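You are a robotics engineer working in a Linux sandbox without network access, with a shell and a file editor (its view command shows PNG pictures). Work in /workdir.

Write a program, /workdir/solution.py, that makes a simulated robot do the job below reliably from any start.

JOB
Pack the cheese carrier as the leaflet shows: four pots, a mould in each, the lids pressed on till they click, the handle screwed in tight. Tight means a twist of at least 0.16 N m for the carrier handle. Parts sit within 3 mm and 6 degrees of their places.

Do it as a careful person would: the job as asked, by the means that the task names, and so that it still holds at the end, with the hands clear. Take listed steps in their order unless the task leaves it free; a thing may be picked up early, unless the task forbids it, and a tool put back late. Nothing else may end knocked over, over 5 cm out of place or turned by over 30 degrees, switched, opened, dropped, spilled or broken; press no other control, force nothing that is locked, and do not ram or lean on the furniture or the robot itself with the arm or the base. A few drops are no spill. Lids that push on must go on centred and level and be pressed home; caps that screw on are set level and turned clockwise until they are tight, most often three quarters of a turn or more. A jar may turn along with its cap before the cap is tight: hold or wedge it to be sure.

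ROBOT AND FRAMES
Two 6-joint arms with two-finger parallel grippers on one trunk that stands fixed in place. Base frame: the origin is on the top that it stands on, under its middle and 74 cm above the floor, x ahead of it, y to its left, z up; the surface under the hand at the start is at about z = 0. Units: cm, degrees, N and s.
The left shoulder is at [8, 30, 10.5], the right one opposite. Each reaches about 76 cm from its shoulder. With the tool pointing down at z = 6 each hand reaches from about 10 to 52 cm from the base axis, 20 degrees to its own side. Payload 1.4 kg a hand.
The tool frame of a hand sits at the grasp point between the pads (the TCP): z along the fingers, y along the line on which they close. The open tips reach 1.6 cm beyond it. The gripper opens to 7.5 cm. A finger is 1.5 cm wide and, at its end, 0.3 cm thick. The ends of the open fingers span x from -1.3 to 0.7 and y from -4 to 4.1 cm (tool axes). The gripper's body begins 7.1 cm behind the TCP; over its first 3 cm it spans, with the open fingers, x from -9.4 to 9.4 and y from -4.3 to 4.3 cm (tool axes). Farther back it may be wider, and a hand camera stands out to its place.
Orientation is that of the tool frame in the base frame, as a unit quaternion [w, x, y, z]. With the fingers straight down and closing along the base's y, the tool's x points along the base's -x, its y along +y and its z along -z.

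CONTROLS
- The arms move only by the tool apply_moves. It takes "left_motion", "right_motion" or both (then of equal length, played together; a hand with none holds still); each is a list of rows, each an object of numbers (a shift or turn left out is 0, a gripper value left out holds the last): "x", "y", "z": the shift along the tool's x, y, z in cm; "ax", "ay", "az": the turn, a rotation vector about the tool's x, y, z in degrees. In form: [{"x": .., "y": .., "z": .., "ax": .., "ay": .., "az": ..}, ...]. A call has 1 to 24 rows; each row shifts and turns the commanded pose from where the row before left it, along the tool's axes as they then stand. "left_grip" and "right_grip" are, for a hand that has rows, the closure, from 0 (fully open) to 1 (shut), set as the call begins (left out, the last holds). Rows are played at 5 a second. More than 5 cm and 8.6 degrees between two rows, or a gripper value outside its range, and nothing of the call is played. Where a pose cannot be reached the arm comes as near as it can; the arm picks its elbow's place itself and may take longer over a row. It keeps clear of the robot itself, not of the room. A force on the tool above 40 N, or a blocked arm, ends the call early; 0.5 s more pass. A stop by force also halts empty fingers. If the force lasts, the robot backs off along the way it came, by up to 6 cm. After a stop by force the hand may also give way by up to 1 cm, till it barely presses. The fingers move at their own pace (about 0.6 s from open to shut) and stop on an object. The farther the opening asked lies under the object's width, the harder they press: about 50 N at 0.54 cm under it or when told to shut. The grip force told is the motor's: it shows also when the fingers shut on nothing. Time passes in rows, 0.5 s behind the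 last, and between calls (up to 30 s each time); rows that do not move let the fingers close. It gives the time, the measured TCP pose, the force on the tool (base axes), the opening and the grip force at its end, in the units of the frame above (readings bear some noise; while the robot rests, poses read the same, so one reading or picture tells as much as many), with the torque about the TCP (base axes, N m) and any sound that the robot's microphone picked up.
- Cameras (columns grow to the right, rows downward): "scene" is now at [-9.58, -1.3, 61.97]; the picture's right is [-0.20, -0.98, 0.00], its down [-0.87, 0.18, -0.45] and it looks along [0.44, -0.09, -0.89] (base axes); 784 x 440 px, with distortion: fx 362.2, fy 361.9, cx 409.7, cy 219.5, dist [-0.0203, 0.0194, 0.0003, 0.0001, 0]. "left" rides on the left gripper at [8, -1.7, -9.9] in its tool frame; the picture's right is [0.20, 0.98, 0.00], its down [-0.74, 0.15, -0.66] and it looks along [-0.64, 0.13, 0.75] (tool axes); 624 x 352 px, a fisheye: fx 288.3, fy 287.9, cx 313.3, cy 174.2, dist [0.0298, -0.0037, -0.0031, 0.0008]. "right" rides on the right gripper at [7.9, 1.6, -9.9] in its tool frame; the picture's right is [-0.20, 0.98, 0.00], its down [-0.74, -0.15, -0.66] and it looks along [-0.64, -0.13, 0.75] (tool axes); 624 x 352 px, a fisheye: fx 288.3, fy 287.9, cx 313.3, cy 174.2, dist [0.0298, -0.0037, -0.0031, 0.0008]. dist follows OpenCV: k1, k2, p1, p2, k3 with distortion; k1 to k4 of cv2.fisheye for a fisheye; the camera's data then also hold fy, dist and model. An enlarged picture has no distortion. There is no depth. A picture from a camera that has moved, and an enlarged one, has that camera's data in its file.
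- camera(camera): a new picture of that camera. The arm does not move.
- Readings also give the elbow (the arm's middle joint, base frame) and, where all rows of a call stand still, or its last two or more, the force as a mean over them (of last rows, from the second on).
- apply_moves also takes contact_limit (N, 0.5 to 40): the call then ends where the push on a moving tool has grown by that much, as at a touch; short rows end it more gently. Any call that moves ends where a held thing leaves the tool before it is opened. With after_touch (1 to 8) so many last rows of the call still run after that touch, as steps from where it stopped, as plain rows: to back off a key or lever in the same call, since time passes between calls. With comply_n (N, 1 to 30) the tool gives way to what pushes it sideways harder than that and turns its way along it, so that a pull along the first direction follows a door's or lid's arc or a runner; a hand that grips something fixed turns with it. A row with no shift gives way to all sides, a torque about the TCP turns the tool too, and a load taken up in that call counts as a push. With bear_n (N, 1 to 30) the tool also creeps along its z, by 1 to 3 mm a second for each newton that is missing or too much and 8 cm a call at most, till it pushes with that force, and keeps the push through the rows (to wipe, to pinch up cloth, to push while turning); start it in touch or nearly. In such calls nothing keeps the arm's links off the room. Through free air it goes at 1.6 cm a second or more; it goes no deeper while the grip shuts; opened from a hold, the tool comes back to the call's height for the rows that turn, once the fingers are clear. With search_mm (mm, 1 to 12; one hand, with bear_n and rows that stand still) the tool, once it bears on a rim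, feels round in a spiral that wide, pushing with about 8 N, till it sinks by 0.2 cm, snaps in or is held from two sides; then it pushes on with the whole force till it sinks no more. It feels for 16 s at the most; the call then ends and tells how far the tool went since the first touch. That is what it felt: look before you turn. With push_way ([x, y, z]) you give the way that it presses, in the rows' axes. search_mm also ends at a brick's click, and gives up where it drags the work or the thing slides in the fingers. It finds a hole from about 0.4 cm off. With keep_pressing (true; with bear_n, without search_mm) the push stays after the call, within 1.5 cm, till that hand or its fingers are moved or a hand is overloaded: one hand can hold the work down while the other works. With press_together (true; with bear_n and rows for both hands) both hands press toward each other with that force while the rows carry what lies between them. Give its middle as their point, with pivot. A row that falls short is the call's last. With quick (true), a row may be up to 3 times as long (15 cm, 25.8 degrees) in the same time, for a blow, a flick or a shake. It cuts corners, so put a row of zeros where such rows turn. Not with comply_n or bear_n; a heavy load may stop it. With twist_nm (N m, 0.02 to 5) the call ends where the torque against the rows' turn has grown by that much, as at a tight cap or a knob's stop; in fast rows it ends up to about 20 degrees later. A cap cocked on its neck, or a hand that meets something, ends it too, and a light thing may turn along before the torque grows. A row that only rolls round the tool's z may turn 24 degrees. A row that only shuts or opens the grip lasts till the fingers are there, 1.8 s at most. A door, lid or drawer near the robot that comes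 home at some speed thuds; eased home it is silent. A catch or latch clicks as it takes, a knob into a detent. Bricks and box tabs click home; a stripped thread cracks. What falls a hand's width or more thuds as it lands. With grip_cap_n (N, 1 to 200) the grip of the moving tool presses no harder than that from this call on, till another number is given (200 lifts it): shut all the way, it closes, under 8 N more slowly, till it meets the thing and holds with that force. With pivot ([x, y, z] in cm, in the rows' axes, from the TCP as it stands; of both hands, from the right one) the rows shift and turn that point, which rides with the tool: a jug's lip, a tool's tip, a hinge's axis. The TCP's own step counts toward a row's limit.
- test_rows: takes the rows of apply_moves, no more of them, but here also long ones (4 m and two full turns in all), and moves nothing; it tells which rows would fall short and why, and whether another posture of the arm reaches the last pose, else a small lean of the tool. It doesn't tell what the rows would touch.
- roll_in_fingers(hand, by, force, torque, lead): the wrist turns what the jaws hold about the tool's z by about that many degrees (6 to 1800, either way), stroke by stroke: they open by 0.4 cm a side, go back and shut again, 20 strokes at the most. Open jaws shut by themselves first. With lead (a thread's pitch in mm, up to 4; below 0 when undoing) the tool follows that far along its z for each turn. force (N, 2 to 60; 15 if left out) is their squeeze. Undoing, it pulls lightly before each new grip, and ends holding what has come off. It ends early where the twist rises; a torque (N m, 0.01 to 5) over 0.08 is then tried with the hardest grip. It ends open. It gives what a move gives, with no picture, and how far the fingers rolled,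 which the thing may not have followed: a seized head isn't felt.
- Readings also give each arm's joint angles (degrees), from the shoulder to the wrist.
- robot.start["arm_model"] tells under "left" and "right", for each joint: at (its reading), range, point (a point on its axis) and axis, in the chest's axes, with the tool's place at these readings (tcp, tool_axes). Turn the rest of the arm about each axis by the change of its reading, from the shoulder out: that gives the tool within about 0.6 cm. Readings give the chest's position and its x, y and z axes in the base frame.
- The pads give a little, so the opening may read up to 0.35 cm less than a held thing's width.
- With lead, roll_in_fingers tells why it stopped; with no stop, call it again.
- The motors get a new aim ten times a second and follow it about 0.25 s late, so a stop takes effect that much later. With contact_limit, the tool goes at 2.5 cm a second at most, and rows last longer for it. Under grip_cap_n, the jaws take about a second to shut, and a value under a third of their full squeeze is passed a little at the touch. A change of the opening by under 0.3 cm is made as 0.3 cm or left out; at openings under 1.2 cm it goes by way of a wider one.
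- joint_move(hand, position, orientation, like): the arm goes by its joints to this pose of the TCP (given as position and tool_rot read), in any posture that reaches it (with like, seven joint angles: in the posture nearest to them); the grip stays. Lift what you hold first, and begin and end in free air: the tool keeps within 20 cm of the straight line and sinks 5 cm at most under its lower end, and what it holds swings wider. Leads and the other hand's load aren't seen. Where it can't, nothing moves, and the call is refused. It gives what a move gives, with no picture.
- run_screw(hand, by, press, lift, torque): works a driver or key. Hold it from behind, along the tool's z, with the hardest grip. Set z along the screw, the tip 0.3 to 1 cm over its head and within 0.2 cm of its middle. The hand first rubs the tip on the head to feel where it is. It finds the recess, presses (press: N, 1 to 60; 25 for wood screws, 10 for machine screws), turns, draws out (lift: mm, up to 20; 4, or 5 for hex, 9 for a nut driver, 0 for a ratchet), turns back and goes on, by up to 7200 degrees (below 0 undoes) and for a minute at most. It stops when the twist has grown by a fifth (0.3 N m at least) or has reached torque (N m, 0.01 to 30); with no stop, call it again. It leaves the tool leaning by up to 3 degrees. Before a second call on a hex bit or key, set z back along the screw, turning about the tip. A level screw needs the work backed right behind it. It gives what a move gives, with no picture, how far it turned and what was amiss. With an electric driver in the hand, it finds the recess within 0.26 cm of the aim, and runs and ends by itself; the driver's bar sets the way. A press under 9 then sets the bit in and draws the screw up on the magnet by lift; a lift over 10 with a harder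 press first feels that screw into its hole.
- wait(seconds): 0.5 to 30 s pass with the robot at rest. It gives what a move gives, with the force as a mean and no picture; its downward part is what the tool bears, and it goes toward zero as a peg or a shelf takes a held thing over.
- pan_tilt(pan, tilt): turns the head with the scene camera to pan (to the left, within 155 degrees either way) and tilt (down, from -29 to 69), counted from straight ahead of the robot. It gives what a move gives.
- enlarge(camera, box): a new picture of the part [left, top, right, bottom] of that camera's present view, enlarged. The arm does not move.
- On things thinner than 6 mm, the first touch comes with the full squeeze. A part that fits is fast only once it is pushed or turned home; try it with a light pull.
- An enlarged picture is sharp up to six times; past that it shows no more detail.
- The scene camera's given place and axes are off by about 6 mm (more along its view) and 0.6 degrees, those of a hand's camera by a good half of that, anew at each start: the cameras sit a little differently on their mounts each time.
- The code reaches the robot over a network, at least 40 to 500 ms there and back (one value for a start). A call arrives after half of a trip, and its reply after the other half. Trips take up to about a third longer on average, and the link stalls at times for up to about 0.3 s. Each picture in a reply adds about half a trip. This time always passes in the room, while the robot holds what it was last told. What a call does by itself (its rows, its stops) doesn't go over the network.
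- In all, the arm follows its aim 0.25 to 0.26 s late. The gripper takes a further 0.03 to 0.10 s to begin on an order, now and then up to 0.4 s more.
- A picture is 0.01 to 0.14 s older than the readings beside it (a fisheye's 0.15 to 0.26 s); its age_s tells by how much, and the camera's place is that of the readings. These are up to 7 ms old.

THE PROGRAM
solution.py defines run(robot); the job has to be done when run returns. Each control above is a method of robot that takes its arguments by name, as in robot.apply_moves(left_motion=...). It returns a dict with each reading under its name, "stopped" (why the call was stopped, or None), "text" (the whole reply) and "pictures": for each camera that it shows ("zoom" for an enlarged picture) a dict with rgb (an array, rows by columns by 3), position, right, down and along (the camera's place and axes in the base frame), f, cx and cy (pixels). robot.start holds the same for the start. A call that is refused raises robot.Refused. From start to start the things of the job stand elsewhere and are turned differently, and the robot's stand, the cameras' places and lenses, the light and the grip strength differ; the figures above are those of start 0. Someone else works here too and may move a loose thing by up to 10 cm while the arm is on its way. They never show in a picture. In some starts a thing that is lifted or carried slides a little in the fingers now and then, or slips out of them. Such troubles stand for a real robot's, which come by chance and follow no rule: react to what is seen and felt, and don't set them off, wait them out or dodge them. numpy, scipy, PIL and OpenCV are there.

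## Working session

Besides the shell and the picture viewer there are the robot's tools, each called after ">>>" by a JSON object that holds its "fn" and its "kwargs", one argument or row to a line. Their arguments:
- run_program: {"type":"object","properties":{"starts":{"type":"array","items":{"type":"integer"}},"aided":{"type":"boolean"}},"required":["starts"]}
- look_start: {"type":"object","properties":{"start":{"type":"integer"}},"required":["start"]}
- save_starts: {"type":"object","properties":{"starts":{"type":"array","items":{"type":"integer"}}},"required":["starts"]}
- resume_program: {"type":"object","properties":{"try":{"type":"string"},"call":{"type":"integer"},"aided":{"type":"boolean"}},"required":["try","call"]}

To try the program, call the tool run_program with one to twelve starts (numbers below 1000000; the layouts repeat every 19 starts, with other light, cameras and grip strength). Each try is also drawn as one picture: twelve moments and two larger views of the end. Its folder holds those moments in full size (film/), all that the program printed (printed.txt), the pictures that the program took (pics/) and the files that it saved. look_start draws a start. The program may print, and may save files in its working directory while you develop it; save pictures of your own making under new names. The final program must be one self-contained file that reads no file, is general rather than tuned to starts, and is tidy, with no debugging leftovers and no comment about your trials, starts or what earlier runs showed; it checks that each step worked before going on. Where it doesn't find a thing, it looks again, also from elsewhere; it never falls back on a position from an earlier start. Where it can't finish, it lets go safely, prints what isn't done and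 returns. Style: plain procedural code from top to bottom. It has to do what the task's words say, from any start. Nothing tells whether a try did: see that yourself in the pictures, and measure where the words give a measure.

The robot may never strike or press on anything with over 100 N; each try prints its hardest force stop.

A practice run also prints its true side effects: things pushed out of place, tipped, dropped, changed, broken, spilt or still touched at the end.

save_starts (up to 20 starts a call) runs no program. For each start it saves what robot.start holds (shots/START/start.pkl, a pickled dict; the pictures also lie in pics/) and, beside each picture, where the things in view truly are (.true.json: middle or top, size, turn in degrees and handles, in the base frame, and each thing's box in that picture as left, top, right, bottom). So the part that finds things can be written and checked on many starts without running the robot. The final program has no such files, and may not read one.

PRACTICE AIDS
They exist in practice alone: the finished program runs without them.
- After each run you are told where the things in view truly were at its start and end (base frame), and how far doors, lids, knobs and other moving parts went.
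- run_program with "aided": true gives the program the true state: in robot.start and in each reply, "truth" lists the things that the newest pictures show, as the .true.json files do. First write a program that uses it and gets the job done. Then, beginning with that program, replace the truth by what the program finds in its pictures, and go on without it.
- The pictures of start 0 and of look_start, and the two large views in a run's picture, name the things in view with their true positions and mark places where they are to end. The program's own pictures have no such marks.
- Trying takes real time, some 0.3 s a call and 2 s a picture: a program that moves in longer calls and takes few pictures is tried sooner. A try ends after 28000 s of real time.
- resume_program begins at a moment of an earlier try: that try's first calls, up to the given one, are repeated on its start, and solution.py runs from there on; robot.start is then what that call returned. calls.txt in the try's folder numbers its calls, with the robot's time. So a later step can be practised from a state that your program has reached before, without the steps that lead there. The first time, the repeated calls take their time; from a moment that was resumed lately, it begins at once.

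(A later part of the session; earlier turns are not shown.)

```bash
cd /workdir; sed -n 60,330p runs/011_start7/printed.txt | cut -c1-200
```

```text
#294 t=401.5 w=144  right_motion=1 right_grip=1.0 grip_cap_n=35 -> [39.43, -19.21, 9.89] F [-0.1, 0.8, 0.5] T [-0.01, 0.03, 0.0] w 2.86 31.6  
#295 t=405.9 w=155  right_motion=19 -> [32.88, 3.12, 15.35] F [-1.0, -1.4, -1.5] T [0.01, 0.01, 0.01] w 2.86 32.5  
    level [-1.27 -1.2  -0.05] skew [-2.84  0.27 -1.  ] q [ 50.  36.  49.  85.  77. -48.] at [32.76  3.76  0.06]
    v296 seat [33.01  2.98  5.77] [-0.02  0.03  1.  ] fit 0.82/120; [33.08  3.42  0.05] [-0. -0.  1.] fit 0.71/1347
    below off [-0.02  0.08 -0.24] 0.78
#297 t=408.0 w=162  right_motion=1 -> [33.01, 3.48, 13.79] F [2.3, 2.2, 1.1] T [0.01, 0.0, 0.0] w 2.86 32.1  
#298 t=408.8 w=164  right_motion=1 -> [33.15, 3.37, 13.71] F [-1.7, -0.3, -1.1] T [-0.03, -0.02, -0.02] w 2.86 31.4  
    level [-0.19  0.16 -0.06] skew [-2.61  0.26 -0.94] q [ 49.  35.  55.  80.  75. -49.] at [33.23  3.33  0.05]
    v299 seat [33.08  3.43  4.17] [0. 0. 1.] fit 0.86/120; [33.2   3.28  0.05] [-0.  0.  1.] fit 0.69/1269
    below off [-0.03  0.03 -0.27] 0.67
    hover error [-0.09  0.12 -0.17] [0.17 0.28]
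#300 t=410.7 w=172  right_motion=1 -> [33.25, 3.19, 13.45] F [0.3, 0.8, -0.7] T [-0.02, 0.03, 0.0] w 2.86 31.5  
#301 t=411.6 w=174  right_motion=1 -> [33.19, 3.18, 13.34] F [0.6, 1.2, -0.2] T [0.02, -0.04, 0.01] w 2.86 31.2  
    mouth error [-0.02 -0.02 -0.04]
SAVED over stud 301
#302 t=412.6 w=178  right_motion=2 contact_limit=10 -> [33.0, 3.24, 12.94] F [0.7, 1.9, 3.6] T [-0.05, 0.07, 0.04] w 2.86 31.8  
    seat error [-0.21  0.04  0.26]
#303 t=414.0 w=184  right_motion=4 -> [33.02, 3.21, 12.9] F [0.1, 0.4, 4.8] T [-0.09, -0.06, -0.01] w 2.86 31.8  
    level [ 0.14 -0.03  0.03] skew [-2.73  0.33 -0.96] q [ 49.  33.  60.  77.  74. -49.] at [33.13  3.27 -0.06]
    v304 handle [33.1   3.34  3.31] [-0.02 -0.    1.  ] fit 0.87/118; [33.14  3.3  -0.06] [ 0. -0.  1.] fit 0.69/1233
    HANDLE [-0.04  0.03  0.42] [-0.97 -0.16] 0.87 carrier [33.14  3.3  -0.06] 2.47
#305 t=418.5 w=205  right_motion=14 twist_nm=0.15 -> [32.87, 3.17, 12.91] F [-3.2, -4.1, 2.9] T [0.23, -0.15, 0.1] w 2.86 31.9  
    STROKE 0 110.13 False [32.87  3.17 12.91] [ 0.23 -0.15  0.1 ] None
#306 t=419.5 w=208  right_motion=1 right_grip=0.36 grip_cap_n=200 -> [32.85, 3.04, 11.76] F [-0.8, -1.9, -1.7] T [0.04, -0.02, 0.01] w 4.76 0.0  
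#307 t=423.4 w=214  right_motion=16 -> [33.03, 3.34, 12.8] F [1.0, 0.4, -0.1] T [-0.01, -0.02, 0.0] w 4.76 0.0  
    level [-0.21  0.02 -0.04] skew [-2.56  0.21 -0.93] q [ 49.  36.  56.  81.  73. -58.] at [33.08  3.43  0.02]
    v308 handle [33.03  3.44  3.32] [-0.02 -0.    1.  ] fit 0.80/148; [33.08  3.38  0.02] [-0.  0.  1.] fit 0.66/1177
    HANDLE [-0.04  0.06  0.34] [-0.95 -0.09] 0.8 carrier [33.08  3.38  0.02] 2.48
#309 t=426.6 w=224  right_motion=1 right_grip=1.0 grip_cap_n=20 -> [32.96, 3.34, 12.68] F [-0.1, 1.1, 0.4] T [-0.02, -0.01, -0.01] w 2.88 16.1  
#310 t=428.0 w=230  right_motion=4 -> [32.99, 3.3, 12.61] F [-0.7, 1.2, 7.0] T [-0.04, 0.0, -0.01] w 2.88 15.4  
#311 t=431.6 w=245  right_motion=15 twist_nm=0.15 -> [32.84, 3.18, 12.58] F [0.6, 0.6, 5.9] T [0.0, 0.05, 0.03] w 2.88 16.6  
    STROKE 1 229.22 False [32.84  3.18 12.58] [0.   0.05 0.03] None
#312 t=432.6 w=248  right_motion=1 right_grip=0.36 grip_cap_n=200 -> [32.82, 3.1, 11.76] F [0.1, 0.4, -0.1] T [-0.03, 0.0, 0.0] w 4.79 0.0  
#313 t=436.5 w=254  right_motion=16 -> [32.69, 3.3, 12.07] F [1.8, 1.4, 0.4] T [-0.07, -0.01, -0.02] w 4.79 0.1  
    level [ 0.03 -0.17  0.03] skew [-2.68  0.1  -0.98] q [ 50.  36.  57.  81.  73. -58.] at [33.14  3.35  0.06]
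    v314 handle [33.13  3.36  3.4 ] [-0.02 -0.01  1.  ] fit 0.80/144; [33.17  3.35  0.06] [ 0. -0.  1.] fit 0.65/1173
    HANDLE [-0.04  0.01  0.38] [-1.08 -0.33] 0.8 carrier [33.17  3.35  0.06] 2.58
#315 t=438.3 w=260  right_motion=1 -> [33.02, 3.24, 12.55] F [-0.1, -1.3, -1.0] T [-0.02, -0.06, -0.02] w 4.79 0.1  
#316 t=439.2 w=261  right_motion=1 -> [32.99, 3.2, 12.83] F [-2.1, -1.7, -1.0] T [-0.01, -0.03, -0.02] w 4.79 0.0  
#317 t=441.4 w=266  right_motion=1 right_grip=1.0 grip_cap_n=20 -> [32.98, 3.23, 12.91] F [1.1, 0.5, 1.4] T [-0.04, -0.01, -0.01] w 2.88 16.3  
#318 t=442.8 w=271  right_motion=4 -> [32.98, 3.23, 12.86] F [-1.1, -1.3, 4.3] T [0.04, -0.08, 0.03] w 2.88 16.1  
#319 t=446.6 w=284  right_motion=16 twist_nm=0.15 -> [32.7, 3.21, 12.79] F [-2.3, -3.6, 1.5] T [0.08, 0.03, 0.08] w 2.88 15.9  
    STROKE 2 349.11 False [32.7   3.21 12.79] [0.08 0.03 0.08] None
#320 t=447.6 w=288  right_motion=1 right_grip=0.36 grip_cap_n=200 -> [32.78, 3.11, 12.35] F [-0.6, -1.1, 0.7] T [0.03, 0.02, 0.0] w 4.79 0.1  
#321 t=451.4 w=294  right_motion=16 -> [33.02, 3.09, 12.19] F [-0.6, -0.8, -0.4] T [-0.02, -0.02, -0.02] w 4.79 0.0  
    level [-0.02  0.01 -0.01] skew [-2.65  0.09 -0.97] q [ 49.  36.  56.  81.  73. -58.] at [33.09  3.37  0.03]
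    v322 handle [33.05  3.4   3.29] [-0.02 -0.    1.  ] fit 0.82/148; [33.09  3.36  0.03] [-0.  0.  1.] fit 0.67/1208
    HANDLE [-0.04  0.04  0.29] [-1.1  -0.09] 0.82 carrier [33.09  3.36  0.03] 2.53
#323 t=453.4 w=300  right_motion=1 -> [32.93, 3.24, 12.32] F [0.6, 0.7, 0.0] T [0.0, -0.03, -0.01] w 4.79 0.1  
#324 t=454.2 w=301  right_motion=1 -> [32.85, 3.4, 12.84] F [1.0, 0.2, 0.3] T [0.06, -0.06, 0.02] w 4.79 0.0  
#325 t=456.2 w=306  right_motion=1 right_grip=1.0 grip_cap_n=20 -> [32.88, 3.4, 13.04] F [-1.3, -1.0, 0.3] T [0.03, -0.16, -0.03] w 2.88 16.4  
#326 t=457.6 w=311  right_motion=4 -> [32.96, 3.32, 12.97] F [-0.8, -1.1, 4.6] T [0.07, -0.15, 0.01] w 2.88 16.1  
#327 t=461.8 w=326  right_motion=16 twist_nm=0.15 -> [32.87, 3.11, 12.99] F [3.2, 2.0, 6.9] T [-0.11, 0.0, 0.03] w 2.88 16.4  
    STROKE 3 468.88 False [32.87  3.11 12.99] [-0.11  0.    0.03] None
#328 t=462.8 w=329  right_motion=1 right_grip=0.36 grip_cap_n=200 -> [32.73, 3.12, 11.82] F [0.5, -0.3, 0.4] T [0.0, 0.01, 0.01] w 4.79 0.1  
#329 t=466.6 w=335  right_motion=16 -> [32.63, 3.37, 12.51] F [-0.5, -0.2, -1.2] T [0.04, -0.01, 0.01] w 4.79 0.0  
    level [-0.01  0.02 -0.01] skew [-2.63  0.1  -0.97] q [ 50.  35.  57.  80.  73. -58.] at [33.08  3.38  0.03]
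    v330 handle [33.03  3.41  3.27] [-0.02 -0.01  1.  ] fit 0.81/148; [33.07  3.38  0.03] [-0.  0.  1.] fit 0.66/1197
    HANDLE [-0.04  0.03  0.28] [-0.98 -0.35] 0.81 carrier [33.07  3.38  0.03] 2.51
#331 t=468.5 w=341  right_motion=1 -> [32.96, 3.19, 12.78] F [-1.4, -1.8, -0.2] T [0.01, -0.02, 0.04] w 4.79 0.0  
#332 t=470.8 w=346  right_motion=1 right_grip=1.0 grip_cap_n=20 -> [32.99, 3.18, 12.71] F [-1.0, 0.6, 0.7] T [-0.02, -0.01, -0.03] w 2.86 16.4  
#333 t=472.2 w=352  right_motion=4 -> [33.02, 3.18, 12.65] F [-1.4, -2.6, 4.9] T [0.14, -0.18, -0.04] w 2.86 16.8  
#334 t=476.0 w=366  right_motion=16 twist_nm=0.15 -> [32.79, 3.1, 12.61] F [-0.1, -0.6, 5.9] T [-0.06, -0.09, 0.06] w 2.88 16.9  
    STROKE 4 588.68 False [32.79  3.1  12.61] [-0.06 -0.09  0.06] None
#335 t=477.0 w=368  right_motion=1 right_grip=0.36 grip_cap_n=200 -> [32.66, 3.11, 11.31] F [1.2, 0.0, 0.2] T [-0.03, -0.01, 0.01] w 4.79 0.1  
#336 t=481.0 w=375  right_motion=16 -> [32.8, 3.18, 12.49] F [0.4, 1.0, -0.3] T [-0.04, -0.01, 0.01] w 4.79 0.0  
    level [-0.21 -0.23 -0.  ] skew [-2.61 -0.2  -1.01] q [ 49.  36.  57.  81.  73. -58.] at [33.04  3.43  0.05]
    v337 handle [33.05  3.41  3.26] [-0.02 -0.    1.  ] fit 0.79/148; [33.09  3.38  0.05] [-0. -0.  1.] fit 0.66/1199
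    HANDLE [-0.04  0.03  0.24] [-1.05 -0.29] 0.79 carrier [33.09  3.38  0.05] 2.46
#338 t=482.9 w=381  right_motion=1 -> [32.89, 3.32, 12.69] F [1.0, 1.4, 0.9] T [-0.02, 0.0, 0.02] w 4.79 0.1  
#339 t=485.0 w=385  right_motion=1 right_grip=1.0 grip_cap_n=20 -> [32.91, 3.4, 12.51] F [-1.8, -2.0, -0.5] T [-0.01, -0.09, 0.01] w 2.88 16.3  
#340 t=486.4 w=391  right_motion=4 -> [32.96, 3.31, 12.47] F [0.0, 0.1, 5.0] T [0.0, -0.04, 0.0] w 2.88 17.3  
#341 t=490.2 w=404  right_motion=16 twist_nm=0.15 -> [32.87, 3.12, 12.39] F [-2.5, -4.3, 3.8] T [0.05, -0.04, 0.02] w 2.88 17.2  
    STROKE 5 708.44 False [32.87  3.12 12.39] [ 0.05 -0.04  0.02] None
#342 t=491.2 w=407  right_motion=1 right_grip=0.36 grip_cap_n=200 -> [32.75, 3.05, 11.94] F [-0.1, -1.4, -0.6] T [0.0, -0.02, 0.0] w 4.79 0.1  
#343 t=495.0 w=413  right_motion=16 -> [32.74, 3.23, 11.81] F [-0.6, -1.0, 0.0] T [-0.04, 0.0, -0.03] w 4.79 0.0  
    level [0.2  0.16 0.01] skew [-2.66  0.05 -0.99] q [ 49.  37.  57.  81.  73. -58.] at [33.13  3.34  0.03]
    v344 handle [33.06  3.42  3.17] [-0.02 -0.01  1.  ] fit 0.80/148; [33.09  3.38  0.03] [0. 0. 1.] fit 0.66/1171
    HANDLE [-0.04  0.04  0.19] [-1.07 -0.29] 0.8 carrier [33.09  3.38  0.03] 2.55
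#345 t=496.9 w=419  right_motion=1 -> [32.87, 3.29, 12.19] F [2.8, 3.1, 1.6] T [-0.01, -0.01, 0.01] w 4.79 0.0  
#346 t=497.7 w=422  right_motion=1 -> [32.85, 3.32, 12.76] F [-2.4, -2.1, -2.5] T [0.03, 0.02, 0.04] w 4.79 0.1  
#347 t=499.7 w=426  right_motion=1 right_grip=1.0 grip_cap_n=20 -> [32.97, 3.28, 12.98] F [-2.2, -2.9, 1.0] T [0.1, -0.1, 0.0] w 2.88 17.1  
#348 t=501.1 w=432  right_motion=4 -> [32.92, 3.31, 12.95] F [0.3, 2.0, 8.6] T [0.0, 0.01, 0.04] w 2.88 16.9  
#349 t=504.9 w=446  right_motion=16 twist_nm=0.15 -> [32.8, 3.2, 12.95] F [-0.9, -2.1, 3.1] T [0.08, -0.05, 0.03] w 2.88 17.3  
    STROKE 6 828.09 False [32.8   3.2  12.95] [ 0.08 -0.05  0.03] None
#350 t=506.0 w=449  right_motion=1 right_grip=0.36 grip_cap_n=200 -> [32.73, 3.02, 12.39] F [-0.5, -1.4, 0.3] T [-0.02, 0.01, -0.01] w 4.79 0.1  
#351 t=509.8 w=456  right_motion=16 -> [32.83, 3.33, 11.8] F [-1.6, -1.3, -0.7] T [0.04, -0.02, -0.03] w 4.79 0.1  
    level [-0. -0. -0.] skew [-2.66  0.04 -0.99] q [ 50.  36.  57.  81.  73. -58.] at [33.16  3.36  0.07]
    v352 handle [33.12  3.39  3.18] [-0.02 -0.    1.  ] fit 0.80/132; [33.16  3.36  0.07] [-0. -0.  1.] fit 0.65/1165
    HANDLE [-0.04  0.03  0.14] [-1.04 -0.18] 0.8 carrier [33.16  3.36  0.07] 2.52
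#353 t=511.7 w=461  right_motion=1 -> [33.08, 3.23, 12.17] F [-0.3, 0.0, -1.4] T [-0.01, -0.04, 0.0] w 4.79 0.1  
#354 t=512.5 w=463  right_motion=1 -> [33.01, 3.3, 12.76] F [1.0, 0.7, 2.2] T [-0.01, 0.01, -0.03] w 4.79 0.0  
#355 t=514.6 w=467  right_motion=1 right_grip=1.0 grip_cap_n=20 -> [33.0, 3.23, 12.76] F [-2.5, -2.9, -0.5] T [0.06, -0.05, -0.03] w 2.86 17.4  
#356 t=516.0 w=472  right_motion=4 -> [33.01, 3.2, 12.72] F [-0.4, 0.7, 5.1] T [-0.06, 0.02, 0.02] w 2.86 17.2  
#357 t=519.7 w=489  right_motion=15 twist_nm=0.15 -> [32.69, 3.23, 12.7] F [-2.1, -4.1, 1.8] T [0.07, 0.07, 0.08] w 2.86 16.6  
    STROKE 7 947.22 False [32.69  3.23 12.7 ] [0.07 0.07 0.08] None
#358 t=520.7 w=491  right_motion=1 right_grip=0.36 grip_cap_n=200 -> [32.68, 3.1, 12.32] F [-0.5, -1.8, -0.1] T [0.02, 0.03, -0.01] w 4.76 0.1  
#359 t=524.5 w=497  right_motion=16 -> [32.99, 3.39, 11.9] F [-0.1, 0.8, -0.4] T [0.0, -0.02, 0.01] w 4.76 0.0  
    level [-0.03 -0.02 -0.  ] skew [-2.65  0.   -0.99] q [ 49.  37.  56.  81.  73. -58.] at [33.11  3.35  0.03]
    v360 handle [33.07  3.37  3.09] [-0.02 -0.    1.  ] fit 0.81/131; [33.11  3.34  0.03] [-0. -0.  1.] fit 0.65/1178
    HANDLE [-0.04  0.03  0.1 ] [-1.03 -0.16] 0.81 carrier [33.11  3.34  0.03] 2.69
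#361 t=526.4 w=504  right_motion=1 -> [32.95, 3.34, 12.16] F [-0.1, -0.8, -0.9] T [0.01, -0.01, -0.04] w 4.76 0.1  
#362 t=527.2 w=505  right_motion=1 -> [32.9, 3.21, 12.81] F [0.7, 0.3, 0.3] T [-0.01, -0.01, -0.02] w 4.76 0.1  
#363 t=529.3 w=510  right_motion=1 right_grip=1.0 grip_cap_n=20 -> [32.99, 3.21, 12.99] F [-0.4, -0.4, 0.2] T [-0.07, 0.03, 0.03] w 2.88 17.2  
#364 t=530.7 w=515  right_motion=4 -> [33.02, 3.2, 12.95] F [0.7, 1.0, 6.2] T [-0.02, 0.0, 0.06] w 2.88 16.6  
#365 t=534.3 w=533  right_motion=15 twist_nm=0.15 -> [32.73, 3.21, 12.91] F [-1.3, -3.2, 3.6] T [0.17, -0.02, 0.01] w 2.88 16.8  
    STROKE 8 1066.58 False [32.73  3.21 12.91] [ 0.17 -0.02  0.01] None
#366 t=535.3 w=536  right_motion=1 right_grip=0.36 grip_cap_n=200 -> [32.53, 3.03, 11.69] F [1.2, 1.3, 1.3] T [0.0, 0.02, 0.0] w 4.79 0.2  
#367 t=539.3 w=542  right_motion=17 -> [32.81, 3.18, 12.24] F [-0.7, -1.3, 0.2] T [0.0, -0.01, 0.01] w 4.79 0.1  
    level [0.04 0.01 0.01] skew [-2.68  0.04 -0.99] q [ 49.  36.  57.  81.  73. -59.] at [33.08  3.38  0.02]
    v368 handle [33.05  3.42  3.04] [-0.02 -0.    1.  ] fit 0.82/132; [33.08  3.39  0.02] [ 0. -0.  1.] fit 0.66/1195
    HANDLE [-0.03  0.03  0.06] [-1.11 -0.16] 0.82 carrier [33.08  3.39  0.02] 2.59
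#369 t=541.1 w=548  right_motion=1 -> [32.96, 3.34, 12.49] F [1.4, 2.1, 0.1] T [-0.01, 0.02, -0.02] w 4.79 0.1  
#370 t=543.3 w=553  right_motion=1 right_grip=1.0 grip_cap_n=20 -> [32.91, 3.41, 12.46] F [0.5, 0.3, 0.2] T [-0.03, 0.03, -0.01] w 2.88 16.2  
#371 t=544.8 w=559  right_motion=4 -> [32.96, 3.37, 12.41] F [-1.5, -1.4, 5.1] T [0.01, -0.05, -0.05] w 2.88 16.4  
#372 t=548.5 w=579  right_motion=15 twist_nm=0.15 -> [32.99, 3.08, 12.4] F [2.0, 2.4, 9.1] T [-0.21, 0.17, 0.03] w 2.88 16.7  
    STROKE 9 1186.17 False [32.99  3.08 12.4 ] [-0.21  0.17  0.03] None
#373 t=549.5 w=582  right_motion=1 right_grip=0.36 grip_cap_n=200 -> [32.86, 3.16, 11.45] F [0.1, 0.2, 0.0] T [-0.03, 0.0, 0.0] w 4.79 0.2  
#374 t=553.3 w=588  right_motion=16 -> [32.62, 3.15, 11.9] F [0.6, -0.8, 0.1] T [-0.02, -0.01, -0.01] w 4.79 0.1  
    level [-0.02  0.02 -0.01] skew [-2.65  0.04 -0.98] q [ 49.  35.  59.  80.  73. -58.] at [33.11  3.4   0.04]
    v375 handle [33.06  3.41  3.02] [-0.02 -0.    1.  ] fit 0.76/129; [33.1   3.39  0.04] [-0.  0.  1.] fit 0.67/1179
    HANDLE [-0.04  0.02  0.02] [-1.02 -0.14] 0.76 carrier [33.1   3.39  0.04] 2.55
#376 t=555.1 w=594  right_motion=1 -> [32.9, 3.32, 12.47] F [1.0, 1.3, 1.0] T [-0.01, 0.03, -0.02] w 4.79 0.0  
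#377 t=557.4 w=600  right_motion=1 right_grip=1.0 grip_cap_n=20 -> [32.98, 3.32, 12.46] F [1.0, 0.9, 1.1] T [-0.05, -0.05, 0.02] w 2.88 17.2  
#378 t=558.8 w=605  right_motion=4 -> [32.93, 3.34, 12.34] F [-3.0, -1.6, 3.9] T [0.02, -0.02, 0.07] w 2.88 16.6  
#379 t=562.6 w=624  right_motion=16 twist_nm=0.15 -> [32.92, 3.1, 12.31] F [-2.3, -2.9, 3.6] T [0.02, -0.04, 0.07] w 2.88 17.1  
    STROKE 10 1306.57 False [32.92  3.1  12.31] [ 0.02 -0.04  0.07] None
#380 t=563.6 w=627  right_motion=1 right_grip=0.36 grip_cap_n=200 -> [32.79, 3.0, 11.75] F [-1.1, -1.0, -0.2] T [-0.04, 0.01, 0.01] w 4.79 0.0  
#381 t=567.4 w=633  right_motion=16 -> [32.86, 3.39, 11.61] F [-1.6, -1.5, -0.9] T [0.02, 0.0, 0.0] w 4.79 0.1  
    level [-0.    0.11 -0.02] skew [-2.58  0.12 -0.95] q [ 50.  36.  57.  80.  73. -58.] at [33.09  3.37  0.03]
    v382 handle [33.03  3.4   2.97] [-0.02 -0.    1.  ] fit 0.79/130; [33.07  3.37  0.03] [-0.  0.  1.] fit 0.65/1163
    HANDLE [-0.04  0.02 -0.02] [-0.9  -0.13] 0.79 carrier [33.07  3.37  0.03] 2.49
#383 t=569.4 w=640  right_motion=1 -> [32.87, 3.27, 11.85] F [0.1, -0.3, -0.5] T [-0.02, -0.01, -0.01] w 4.79 0.0  
#384 t=570.2 w=642  right_motion=1 -> [32.95, 3.39, 12.61] F [0.6, 0.4, -1.6] T [0.02, 0.0, -0.01] w 4.79 0.2  
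#385 t=572.2 w=648  right_motion=1 right_grip=1.0 grip_cap_n=20 -> [32.86, 3.44, 12.97] F [1.3, 2.0, 0.6] T [0.04, 0.04, 0.07] w 2.88 16.8  
#386 t=573.6 w=654  right_motion=4 -> [32.96, 3.36, 12.85] F [-0.8, -0.8, 4.8] T [-0.02, 0.03, -0.01] w 2.88 17.7  
#387 t=577.5 w=675  right_motion=16 twist_nm=0.15 -> [32.9, 3.17, 12.84] F [-1.0, -1.7, 4.4] T [-0.08, 0.03, 0.21] w 2.88 17.2  
    STROKE 11 1425.53 False [32.9   3.17 12.84] [-0.08  0.03  0.21] None
#388 t=578.5 w=678  right_motion=1 right_grip=0.36 grip_cap_n=200 -> [32.87, 3.17, 11.46] F [0.5, 0.7, 1.0] T [-0.03, 0.01, 0.01] w 4.79 0.0  
#389 t=582.6 w=685  right_motion=17 -> [32.62, 3.24, 12.44] F [2.2, 1.7, 1.8] T [-0.02, 0.03, 0.03] w 4.79 0.0  
    level [-0.06  0.02 -0.02] skew [-2.52  0.1  -0.94] q [ 50.  35.  58.  80.  73. -58.] at [33.12  3.43 -0.07]
    v390 handle [33.08  3.43  2.85] [-0.02 -0.    1.  ] fit 0.80/128; [33.12  3.42 -0.07] [-0.  0.  1.] fit 0.65/1207
    HANDLE [-0.03  0.02 -0.04] [-0.95 -0.16] 0.8 carrier [33.12  3.42 -0.07] 2.49
#391 t=584.5 w=691  right_motion=1 -> [32.95, 3.18, 12.31] F [-1.4, -2.2, -1.3] T [-0.01, -0.02, 0.0] w 4.79 0.0  
#392 t=586.5 w=695  right_motion=1 right_grip=1.0 grip_cap_n=20 -> [33.03, 3.22, 12.25] F [-2.6, -2.8, -0.4] T [0.0, -0.03, -0.06] w 2.88 16.8  
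#393 t=587.9 w=699  right_motion=4 -> [33.03, 3.22, 12.2] F [-2.4, -2.7, 3.5] T [0.15, -0.21, -0.02] w 2.88 17.1  
#394 t=588.9 w=702  right_motion=15 twist_nm=0.15 -> [32.97, 3.25, 12.22] F [-2.3, -1.7, -0.2] T [0.01, -0.16, -0.21] w 2.88 16.3 STOP stopped in row 3 (right hand): the torque grew by the amount aske
    STROKE 12 1429.37 True [32.97  3.25 12.22] [ 0.01 -0.16 -0.21] stopped in row 3 (right hand): the torque grew by the amount asked; the commanded pose is now the measured one
#395 t=590.2 w=706  right_motion=3 -> [32.98, 3.25, 12.25] F [-1.0, -1.2, 0.4] T [-0.04, -0.07, -0.18] w 2.88 16.6  
    mean force [-0.76 -0.31  0.16]
    level [ 0.17 -0.03  0.04] skew [-2.67  0.19 -0.97] q [ 49.  35.  59.  79.  73. -55.] at [33.04  3.37 -0.  ]
    v396 handle [33.02  3.43  2.9 ] [-0.02 -0.    1.  ] fit 0.84/101; [33.05  3.4  -0.  ] [ 0. -0.  1.] fit 0.66/1207
    HANDLE [-0.03  0.03 -0.06] [-0.99 -0.16] 0.84 carrier [33.05  3.4  -0.  ] 2.66
#397 t=592.7 w=717  right_motion=4 -> [33.03, 3.17, 12.15] F [-0.1, -0.3, 5.2] T [-0.03, -0.04, -0.04] w 2.88 16.8  
#398 t=593.9 w=721  right_motion=3 -> [32.99, 3.19, 12.14] F [0.5, 0.6, 6.8] T [-0.03, 0.05, 0.05] w 2.86 16.5  
    heading -253.94 [-0.03  0.05  0.05]
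#399 t=595.1 w=725  right_motion=3 -> [32.99, 3.2, 12.14] F [-1.1, -0.4, 5.7] T [0.09, -0.02, 0.19] w 2.86 16.3  
    heading -255.17 [ 0.09 -0.02  0.19]
#400 t=596.3 w=728  right_motion=3 -> [33.0, 3.19, 12.12] F [-0.8, -2.4, 4.9] T [0.07, -0.1, 0.17] w 2.86 16.9  
    heading -257.0 [ 0.07 -0.1   0.17]
#401 t=597.5 w=731  right_motion=3 -> [32.95, 3.24, 12.13] F [0.1, -0.1, 6.5] T [0.05, -0.05, 0.15] w 2.88 16.8  
    heading -259.16 [ 0.05 -0.05  0.15]
#402 t=598.7 w=734  right_motion=3 -> [32.96, 3.25, 12.12] F [-0.9, -0.6, 4.0] T [0.02, -0.08, 0.17] w 2.88 16.9  
    heading -260.81 [ 0.02 -0.08  0.17]
#403 t=600.0 w=738  right_motion=3 -> [32.96, 3.25, 12.12] F [0.5, -0.7, 5.9] T [0.01, -0.12, 0.18] w 2.88 16.9  
    heading -262.71 [ 0.01 -0.12  0.18]
#404 t=601.2 w=742  right_motion=3 -> [32.95, 3.26, 12.11] F [0.9, 0.4, 5.5] T [0.03, 0.01, 0.2] w 2.88 16.7  
    heading -264.91 [0.03 0.01 0.2 ]
#405 t=602.4 w=746  right_motion=3 -> [32.97, 3.24, 12.1] F [0.4, -0.3, 5.9] T [0.04, -0.06, 0.22] w 2.88 17.8  
    heading -266.6 [ 0.04 -0.06  0.22]
#406 t=603.6 w=750  right_motion=3 -> [32.96, 3.26, 12.08] F [-0.4, -0.3, 5.1] T [0.03, -0.08, 0.18] w 2.88 17.0  
    heading -268.85 [ 0.03 -0.08  0.18]
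#407 t=604.8 w=755  right_motion=3 -> [33.0, 3.28, 12.08] F [-0.4, 0.2, 5.1] T [0.02, -0.06, 0.2] w 2.88 17.2  
    heading 89.26 [ 0.02 -0.06  0.2 ]
#408 t=606.0 w=760  right_motion=3 -> [33.0, 3.31, 12.07] F [1.0, -0.6, 5.7] T [0.04, -0.11, 0.13] w 2.88 17.4  
    heading 87.32 [ 0.04 -0.11  0.13]
#409 t=607.2 w=764  right_motion=3 -> [33.03, 3.35, 12.07] F [-0.1, 0.7, 5.4] T [0.03, -0.08, 0.11] w 2.88 17.6  
    heading 84.98 [ 0.03 -0.08  0.11]
    level [0.56 0.2  0.05] skew [-2.99  0.7  -0.88] q [ 50.  32.  64.  71.  79. -33.] at [33.14  3.17 -0.08]
    v410 handle [33.12  3.35  2.74] [-0.02  0.    1.  ] fit 0.86/96; [33.1   3.29 -0.08] [0. 0. 1.] fit 0.72/1130
    HANDLE [ 0.02  0.06 -0.13] [-1.08  0.13] 0.86 carrier [33.1   3.29 -0.08] 2.36
#411 t=609.2 w=772  right_motion=1 right_grip=0.36 grip_cap_n=200 -> [32.71, 2.96, 10.81] F [-0.5, 0.3, 0.2] T [0.0, 0.02, 0.01] w 4.79 0.1  
#412 t=613.1 w=777  right_motion=16 -> [33.0, 3.23, 12.17] F [1.4, 0.5, 1.0] T [0.01, 0.0, -0.02] w 4.79 0.0  
    level [-0.6  -0.37 -0.06] skew [-2.75  0.02 -0.93] q [ 50.  36.  57.  80.  74. -58.] at [33.02  3.5   0.03]
    v413 handle [33.06  3.4   2.92] [-0.02 -0.    1.  ] fit 0.79/130; [33.1   3.38  0.03] [-0. -0.  1.] fit 0.65/1183
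    HANDLE [-0.04  0.03 -0.07] [-1.14 -0.04] 0.79 carrier [33.1   3.38  0.03] 2.49
#414 t=615.0 w=783  right_motion=1 -> [32.91, 3.4, 12.11] F [1.2, 1.9, 1.0] T [-0.01, 0.02, -0.01] w 4.79 0.0  
#415 t=615.8 w=785  right_motion=1 -> [32.85, 3.32, 12.26] F [0.4, 0.8, 0.5] T [0.0, 0.0, -0.02] w 4.79 0.1  
#416 t=618.0 w=789  right_motion=1 right_grip=1.0 grip_cap_n=20 -> [32.92, 3.36, 12.58] F [0.6, 0.9, 1.2] T [-0.04, 0.0, -0.01] w 2.88 15.5  
#417 t=619.9 w=796  right_motion=4 -> [32.95, 3.36, 12.52] F [-0.9, -0.6, 4.6] T [0.1, -0.15, 0.01] w 2.88 17.2  
#418 t=620.9 w=799  right_motion=16 twist_nm=0.15 -> [32.88, 3.41, 12.56] F [-1.5, -2.4, 0.4] T [0.03, -0.04, -0.11] w 2.88 17.3 STOP stopped in row 2 (right hand): the torque grew by the amount asked
    STROKE 13 1430.63 True [32.88  3.41 12.56] [ 0.03 -0.04 -0.11] stopped in row 2 (right hand): the torque grew by the amount asked; the commanded pose is now the measured one
#419 t=622.1 w=803  right_motion=3 -> [32.89, 3.41, 12.56] F [-1.6, -2.2, -0.3] T [0.0, 0.01, -0.01] w 2.88 16.8  
    mean force [-2.21 -2.13  0.02]
    level [ 0.06  0.16 -0.01] skew [-2.7   0.18 -0.88] q [ 49.  34.  58.  79.  73. -58.] at [33.04  3.45  0.02]
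    v420 handle [32.96  3.5   2.89] [-0.02  0.    1.  ] fit 0.83/103; [33.    3.46  0.02] [0. 0. 1.] fit 0.66/1191
    HANDLE [-0.04  0.04 -0.09] [-0.99  0.  ] 0.83 carrier [33.    3.46  0.02] 2.58
#421 t=624.7 w=814  right_motion=4 -> [32.92, 3.33, 12.5] F [-0.4, -1.1, 4.5] T [-0.05, -0.08, 0.0] w 2.88 16.3  
#422 t=625.9 w=817  right_motion=3 -> [32.9, 3.35, 12.5] F [0.3, -0.5, 5.3] T [0.03, 0.0, 0.15] w 2.88 17.0  
    heading -250.58 [0.03 0.   0.15]
#423 t=627.1 w=821  right_motion=3 -> [32.91, 3.36, 12.51] F [0.5, -0.5, 6.1] T [0.08, -0.09, 0.2] w 2.88 17.1  
    heading -251.88 [ 0.08 -0.09  0.2 ]
#424 t=628.4 w=825  right_motion=3 -> [32.91, 3.4, 12.5] F [-0.8, -1.4, 4.6] T [0.06, -0.08, 0.21] w 2.88 16.6  
    heading -253.93 [ 0.06 -0.08  0.21]
#425 t=629.6 w=829  right_motion=3 -> [32.91, 3.43, 12.48] F [1.0, -0.2, 5.5] T [0.04, -0.05, 0.18] w 2.88 16.7  
    heading -256.03 [ 0.04 -0.05  0.18]
#426 t=630.8 w=833  right_motion=3 -> [32.94, 3.47, 12.46] F [-0.4, -1.3, 4.8] T [0.06, -0.07, 0.1] w 2.88 17.1  
    heading -258.41 [ 0.06 -0.07  0.1 ]
#427 t=632.0 w=838  right_motion=3 -> [32.91, 3.55, 12.45] F [-0.2, -0.1, 4.1] T [0.09, -0.1, 0.14] w 2.86 16.3  
    heading -260.43 [ 0.09 -0.1   0.14]
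#428 t=633.2 w=842  right_motion=3 -> [32.94, 3.56, 12.44] F [-0.9, -1.4, 4.6] T [-0.02, -0.05, 0.18] w 2.88 17.0  
    heading -262.42 [-0.02 -0.05  0.18]
#429 t=634.4 w=846  right_motion=3 -> [32.97, 3.58, 12.44] F [-0.6, -1.8, 4.9] T [0.04, -0.11, 0.15] w 2.86 16.4  
    heading -264.28 [ 0.04 -0.11  0.15]
#430 t=635.6 w=850  right_motion=3 -> [32.95, 3.58, 12.42] F [1.4, 0.3, 5.8] T [0.04, 0.0, 0.15] w 2.86 16.3  
    heading -266.22 [0.04 0.   0.15]
#431 t=636.8 w=854  right_motion=3 -> [32.96, 3.56, 12.42] F [0.1, -0.2, 5.1] T [0.02, 0.0, 0.17] w 2.86 16.2  
    heading -268.17 [0.02 0.   0.17]
#432 t=638.1 w=859  right_motion=3 -> [32.96, 3.57, 12.4] F [-0.1, 0.3, 6.1] T [-0.04, 0.02, 0.23] w 2.88 16.6  
    heading -269.81 [-0.04  0.02  0.23]
#433 t=639.3 w=863  right_motion=3 -> [32.97, 3.58, 12.39] F [0.6, -1.5, 6.1] T [-0.02, -0.01, 0.22] w 2.88 16.4  
    heading 88.05 [-0.02 -0.01  0.22]
    level [0.48 0.36 0.03] skew [-2.87  0.75 -0.76] q [ 50.  32.  63.  71.  78. -36.] at [33.15  3.21 -0.08]
    v434 handle [33.06  3.38  2.74] [-0.02 -0.    1.  ] fit 0.88/98; [33.07  3.32 -0.09] [0. 0. 1.] fit 0.73/1132
    HANDLE [-0.01  0.06 -0.13] [-0.96 -0.  ] 0.88 carrier [33.07  3.32 -0.09] 2.3
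#435 t=641.7 w=873  right_motion=1 right_grip=1.0 grip_cap_n=200 -> [33.0, 3.57, 12.37] F [-0.7, -1.5, 5.3] T [0.14, -0.02, 0.25] w 2.83 55.1  
#436 t=643.9 w=880  right_motion=8 -> [33.04, 3.5, 12.22] F [-0.6, -1.0, 19.6] T [-0.06, -0.06, 0.2] w 2.83 55.5  
#437 t=645.1 w=884  right_motion=3 -> [33.06, 3.49, 12.22] F [-1.1, -0.7, 20.2] T [-0.14, -0.01, 0.32] w 2.83 55.3  
    heading 85.96 [-0.14 -0.01  0.32]
#438 t=646.3 w=888  right_motion=3 -> [33.08, 3.49, 12.21] F [-2.2, -3.0, 19.7] T [0.07, -0.21, 0.39] w 2.83 55.6  
    heading 84.45 [ 0.07 -0.21  0.39]
#439 t=647.5 w=892  right_motion=3 -> [33.06, 3.51, 12.2] F [-1.1, -2.1, 19.6] T [-0.02, -0.08, 0.47] w 2.83 55.2  
    heading 83.77 [-0.02 -0.08  0.47]
#440 t=648.8 w=897  right_motion=3 -> [33.09, 3.5, 12.18] F [-1.0, -2.3, 18.9] T [0.0, -0.12, 0.56] w 2.83 55.4  
    heading 82.16 [ 0.   -0.12  0.56]
#441 t=650.0 w=901  right_motion=3 -> [33.11, 3.51, 12.15] F [-1.1, -1.6, 18.4] T [0.0, -0.18, 0.31] w 2.83 56.3  
    heading 78.93 [ 0.   -0.18  0.31]
#442 t=651.2 w=905  right_motion=3 -> [33.12, 3.51, 12.12] F [-0.4, -1.4, 19.1] T [-0.06, -0.17, 0.27] w 2.83 55.7  
    heading 76.84 [-0.06 -0.17  0.27]
#443 t=652.4 w=909  right_motion=3 -> [33.16, 3.52, 12.11] F [-1.4, -1.9, 18.6] T [-0.09, -0.11, 0.32] w 2.83 56.5  
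    heading 74.65 [-0.09 -0.11  0.32]
#444 t=653.6 w=914  right_motion=3 -> [33.17, 3.52, 12.1] F [-1.7, -2.4, 18.4] T [-0.04, -0.06, 0.39] w 2.83 55.1  
    heading 73.18 [-0.04 -0.06  0.39]
#445 t=654.8 w=917  right_motion=3 -> [33.17, 3.52, 12.08] F [-0.7, -2.1, 18.3] T [-0.05, -0.02, 0.46] w 2.83 56.3  
    heading 71.43 [-0.05 -0.02  0.46]
#446 t=656.1 w=921  right_motion=3 -> [33.18, 3.52, 12.06] F [0.1, -1.8, 18.9] T [-0.12, 0.13, 0.47] w 2.83 55.7  
    heading 69.6 [-0.12  0.13  0.47]
#447 t=657.3 w=924  right_motion=3 -> [33.23, 3.51, 12.01] F [-2.9, -3.7, 17.3] T [-0.08, -0.15, 0.29] w 2.83 55.6  
    heading 66.57 [-0.08 -0.15  0.29]
#448 t=658.5 w=928  right_motion=3 -> [33.27, 3.57, 12.01] F [-1.8, -2.4, 17.4] T [-0.03, -0.12, 0.3] w 2.83 55.0  
    heading 64.51 [-0.03 -0.12  0.3 ]
    level [0.9  0.12 0.03] skew [-3.5   1.38 -0.58] q [ 51.  30.  67.  66.  86. -12.] at [33.12  2.96 -0.2 ]
    v449 handle [33.17  3.27  2.59] [-0.02 -0.01  1.  ] fit 0.82/91; [33.09  3.15 -0.21] [ 0. -0.  1.] fit 0.72/1051
    HANDLE [ 0.08  0.12 -0.16] [-0.89 -0.35] 0.82 carrier [33.09  3.15 -0.21] 2.1
#450 t=660.6 w=938  right_motion=1 right_grip=0.36 grip_cap_n=200 -> [32.38, 2.39, 6.86] F [1.0, -0.2, 2.1] T [0.04, -0.02, 0.05] w 4.82 0.1  
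#451 t=661.6 w=943  right_motion=1 right_grip=0.13 grip_cap_n=200 -> [32.18, 2.23, 7.47] F [-0.3, 0.0, 3.2] T [0.06, 0.0, -0.01] w 6.5 0.0  
#452 t=663.0 w=949  right_motion=4 -> [31.82, 1.62, 10.23] F [-1.9, -0.8, -0.7] T [-0.01, 0.0, 0.01] w 6.52 0.0  
    level [-0.37 -0.39  0.01] skew [-3.46  0.86 -0.68] q [ 50.  35.  63.  75.  86. -10.] at [32.96  3.37  0.16]
    v453 check [33.13  3.41  2.98] [-0.02 -0.01  1.  ] fit 0.81/115; [33.03  3.31  0.16] [-0. -0.  1.] fit 0.57/1119
    CHECK handle [ 0.1   0.1  -0.13] [-1.21 -0.66]
SAVED handle 453
#454 t=668.4 w=959  right_motion=18 right_grip=0.0 -> [24.89, -36.77, 17.28] F [-1.1, 0.0, -1.4] T [-0.02, -0.02, -0.03] w 7.5 0.0  
```

```bash
cd /workdir; grep -n -E "press error|seat error|CHECK|heard|TROUBLE|SAVED|PLAN" runs/009_start7/printed.txt | cut -c1-220 | head -120; ls runs/011_start7 | grep -v -E "^v[0-9]"
```

```text
10:    PLAN pot 1 [39.13 18.91  0.8 ] 15 -18.53 -45.35
32:    seat error [-0.16 -0.05  0.53]
37:    CHECK pot [-0.02 -0.04  0.05] [ 0.02 -0.16]
38:SAVED pot 25
43:    PLAN pot 3 [37.75 27.03  0.79] 15 -5.37 -54.07
64:    seat error [-0.12  0.05  0.15]
69:    CHECK pot [-0.08 -0.    0.07] [0.16 0.16]
70:SAVED pot 42
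75:    PLAN pot 0 [39.06 35.8   0.62] 15 9.92 -35.16
97:    seat error [-0.13 -0.04  0.38]
102:    CHECK pot [-0.    0.01  0.02] [0.06 0.12]
103:SAVED pot 60
108:    PLAN pot 2 [39.16 44.18  0.61] 15 23.11 -44.24
132:    seat error [-0.03  0.05  0.46]
137:    CHECK pot [-0.02  0.    0.04] [0.09 0.07]
138:SAVED pot 80
148:    PLAN mould 0 [ 39.95 -11.28   0.79] 25 28.84 52.64
170:    seat error [0.03 0.05 0.04]
175:    CHECK mould [ 0.06 -0.19  0.07] [-0.49  0.9 ]
176:SAVED mould 102
181:    PLAN mould 2 [ 39.82 -19.54   0.8 ] 15 17.15 58.69
204:    seat error [-0.01  0.02  0.05]
209:    CHECK mould [-0.02 -0.12 -0.01] [-0.17  0.82]
210:SAVED mould 121
216:    PLAN mould 1 [ 39.74 -27.72   0.83] 15 3.83 42.37
240:    seat error [-0.02 -0.02  0.1 ]
245:    CHECK mould [-0.01 -0.25  0.22] [-0.41  0.78]
246:SAVED mould 141
251:    PLAN mould 3 [ 39.7  -35.8    0.82] 15 -9.79 51.61
274:    seat error [-0.06 -0.02  0.14]
279:    CHECK mould [-0.18 -0.19  0.2 ] [-0.07  0.89]
280:SAVED mould 160
285:    PLAN lid 0 [ 31.54 -11.47   0.84] 25 35.91 50.65
306:    seat error [0.07 0.07 0.16]
308:    press error 7 [ 0.1  -0.03  0.01]
310:    press error 14 [-0.01 -0.   -0.14]
311:#177 t=233.2 w=500  right_motion=5 -> [37.18, 7.3, 9.35] F [-1.3, -2.4, 20.4] T [-0.04, -0.17, -0.01] w 1.71 33.8  {'heard': 'snap'}
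312:    press error 20 [-0.02 -0.03 -0.29]
318:    CHECK lid [-0.01  0.11 -0.04] [-0.4   0.74]
319:SAVED lid 181
323:    PLAN lid 2 [ 31.27 -19.67   0.88] 15 22.19 58.59
346:    seat error [0.1  0.15 0.29]
348:    press error 7 [0.06 0.13 0.18]
350:    press error 14 [0.07 0.08 0.09]
351:#200 t=265.3 w=583  right_motion=4 -> [28.41, 7.3, 9.68] F [-0.9, -0.6, 18.4] T [-0.03, -0.15, 0.0] w 1.74 29.9  {'heard': 'snap'}
352:    press error 20 [ 0.03  0.03 -0.08]
358:    CHECK lid [0.06 0.18 0.03] [-0.42  0.02]
359:SAVED lid 204
363:    PLAN lid 1 [ 31.1  -27.8    0.85] 15 4.97 42.57
384:    seat error [ 0.1  -0.06  0.06]
386:    press error 7 [-0.04  0.01 -0.13]
388:    press error 14 [ 0.01 -0.07 -0.17]
390:    press error 20 [-0.02  0.01 -0.27]
391:#222 t=297.1 w=661  right_motion=4 -> [36.81, -1.59, 9.46] F [-1.6, -1.3, 23.1] T [0.05, -0.18, 0.04] w 1.74 33.0  {'heard': 'snap'}
392:    press error 26 [-0.08 -0.06 -0.5 ]
398:    CHECK lid [ 0.03 -0.05  0.09] [-0.9  -0.39]
399:SAVED lid 226
403:    PLAN lid 3 [ 31.12 -35.72   0.89] 15 -12.87 51.69
427:    seat error [ 0.09 -0.01  0.24]
429:    press error 7 [0.01 0.02 0.03]
431:    press error 14 [-0.    0.   -0.04]
433:    press error 20 [ 0.02  0.   -0.1 ]
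434:#247 t=332.0 w=736  right_motion=4 -> [28.14, -1.65, 9.53] F [-0.9, -0.2, 21.4] T [-0.01, -0.2, 0.0] w 1.74 33.1  {'heard': 'snap'}
435:    press error 26 [-0.07  0.   -0.28]
441:    CHECK lid [0.09 0.06 0.02] [-1.03 -0.63]
442:SAVED lid 251
448:TROUBLE the handle is no longer where it was seen
449:SAVED trouble 253
460:TROUBLE the handle is no longer where it was seen
461:SAVED trouble 261
471:TROUBLE the handle is no longer where it was seen
472:SAVED trouble 268
493:TROUBLE the handle is no longer where it was seen
494:SAVED trouble 284
510:TROUBLE the fingers did not close on the handle
511:SAVED trouble 294
525:TROUBLE the fingers did not close on the handle
526:SAVED trouble 303
533:TROUBLE the handle is no longer where it was seen
534:SAVED trouble 307
541:TROUBLE the handle is no longer where it was seen
542:SAVED trouble 311
549:TROUBLE the handle is no longer where it was seen
550:SAVED trouble 315
calls.txt
film
film.png
log.pkl
pics
printed.txt
solution.py
state_274.pkl
state_282.pkl
state_301.pkl
state_453.pkl
```

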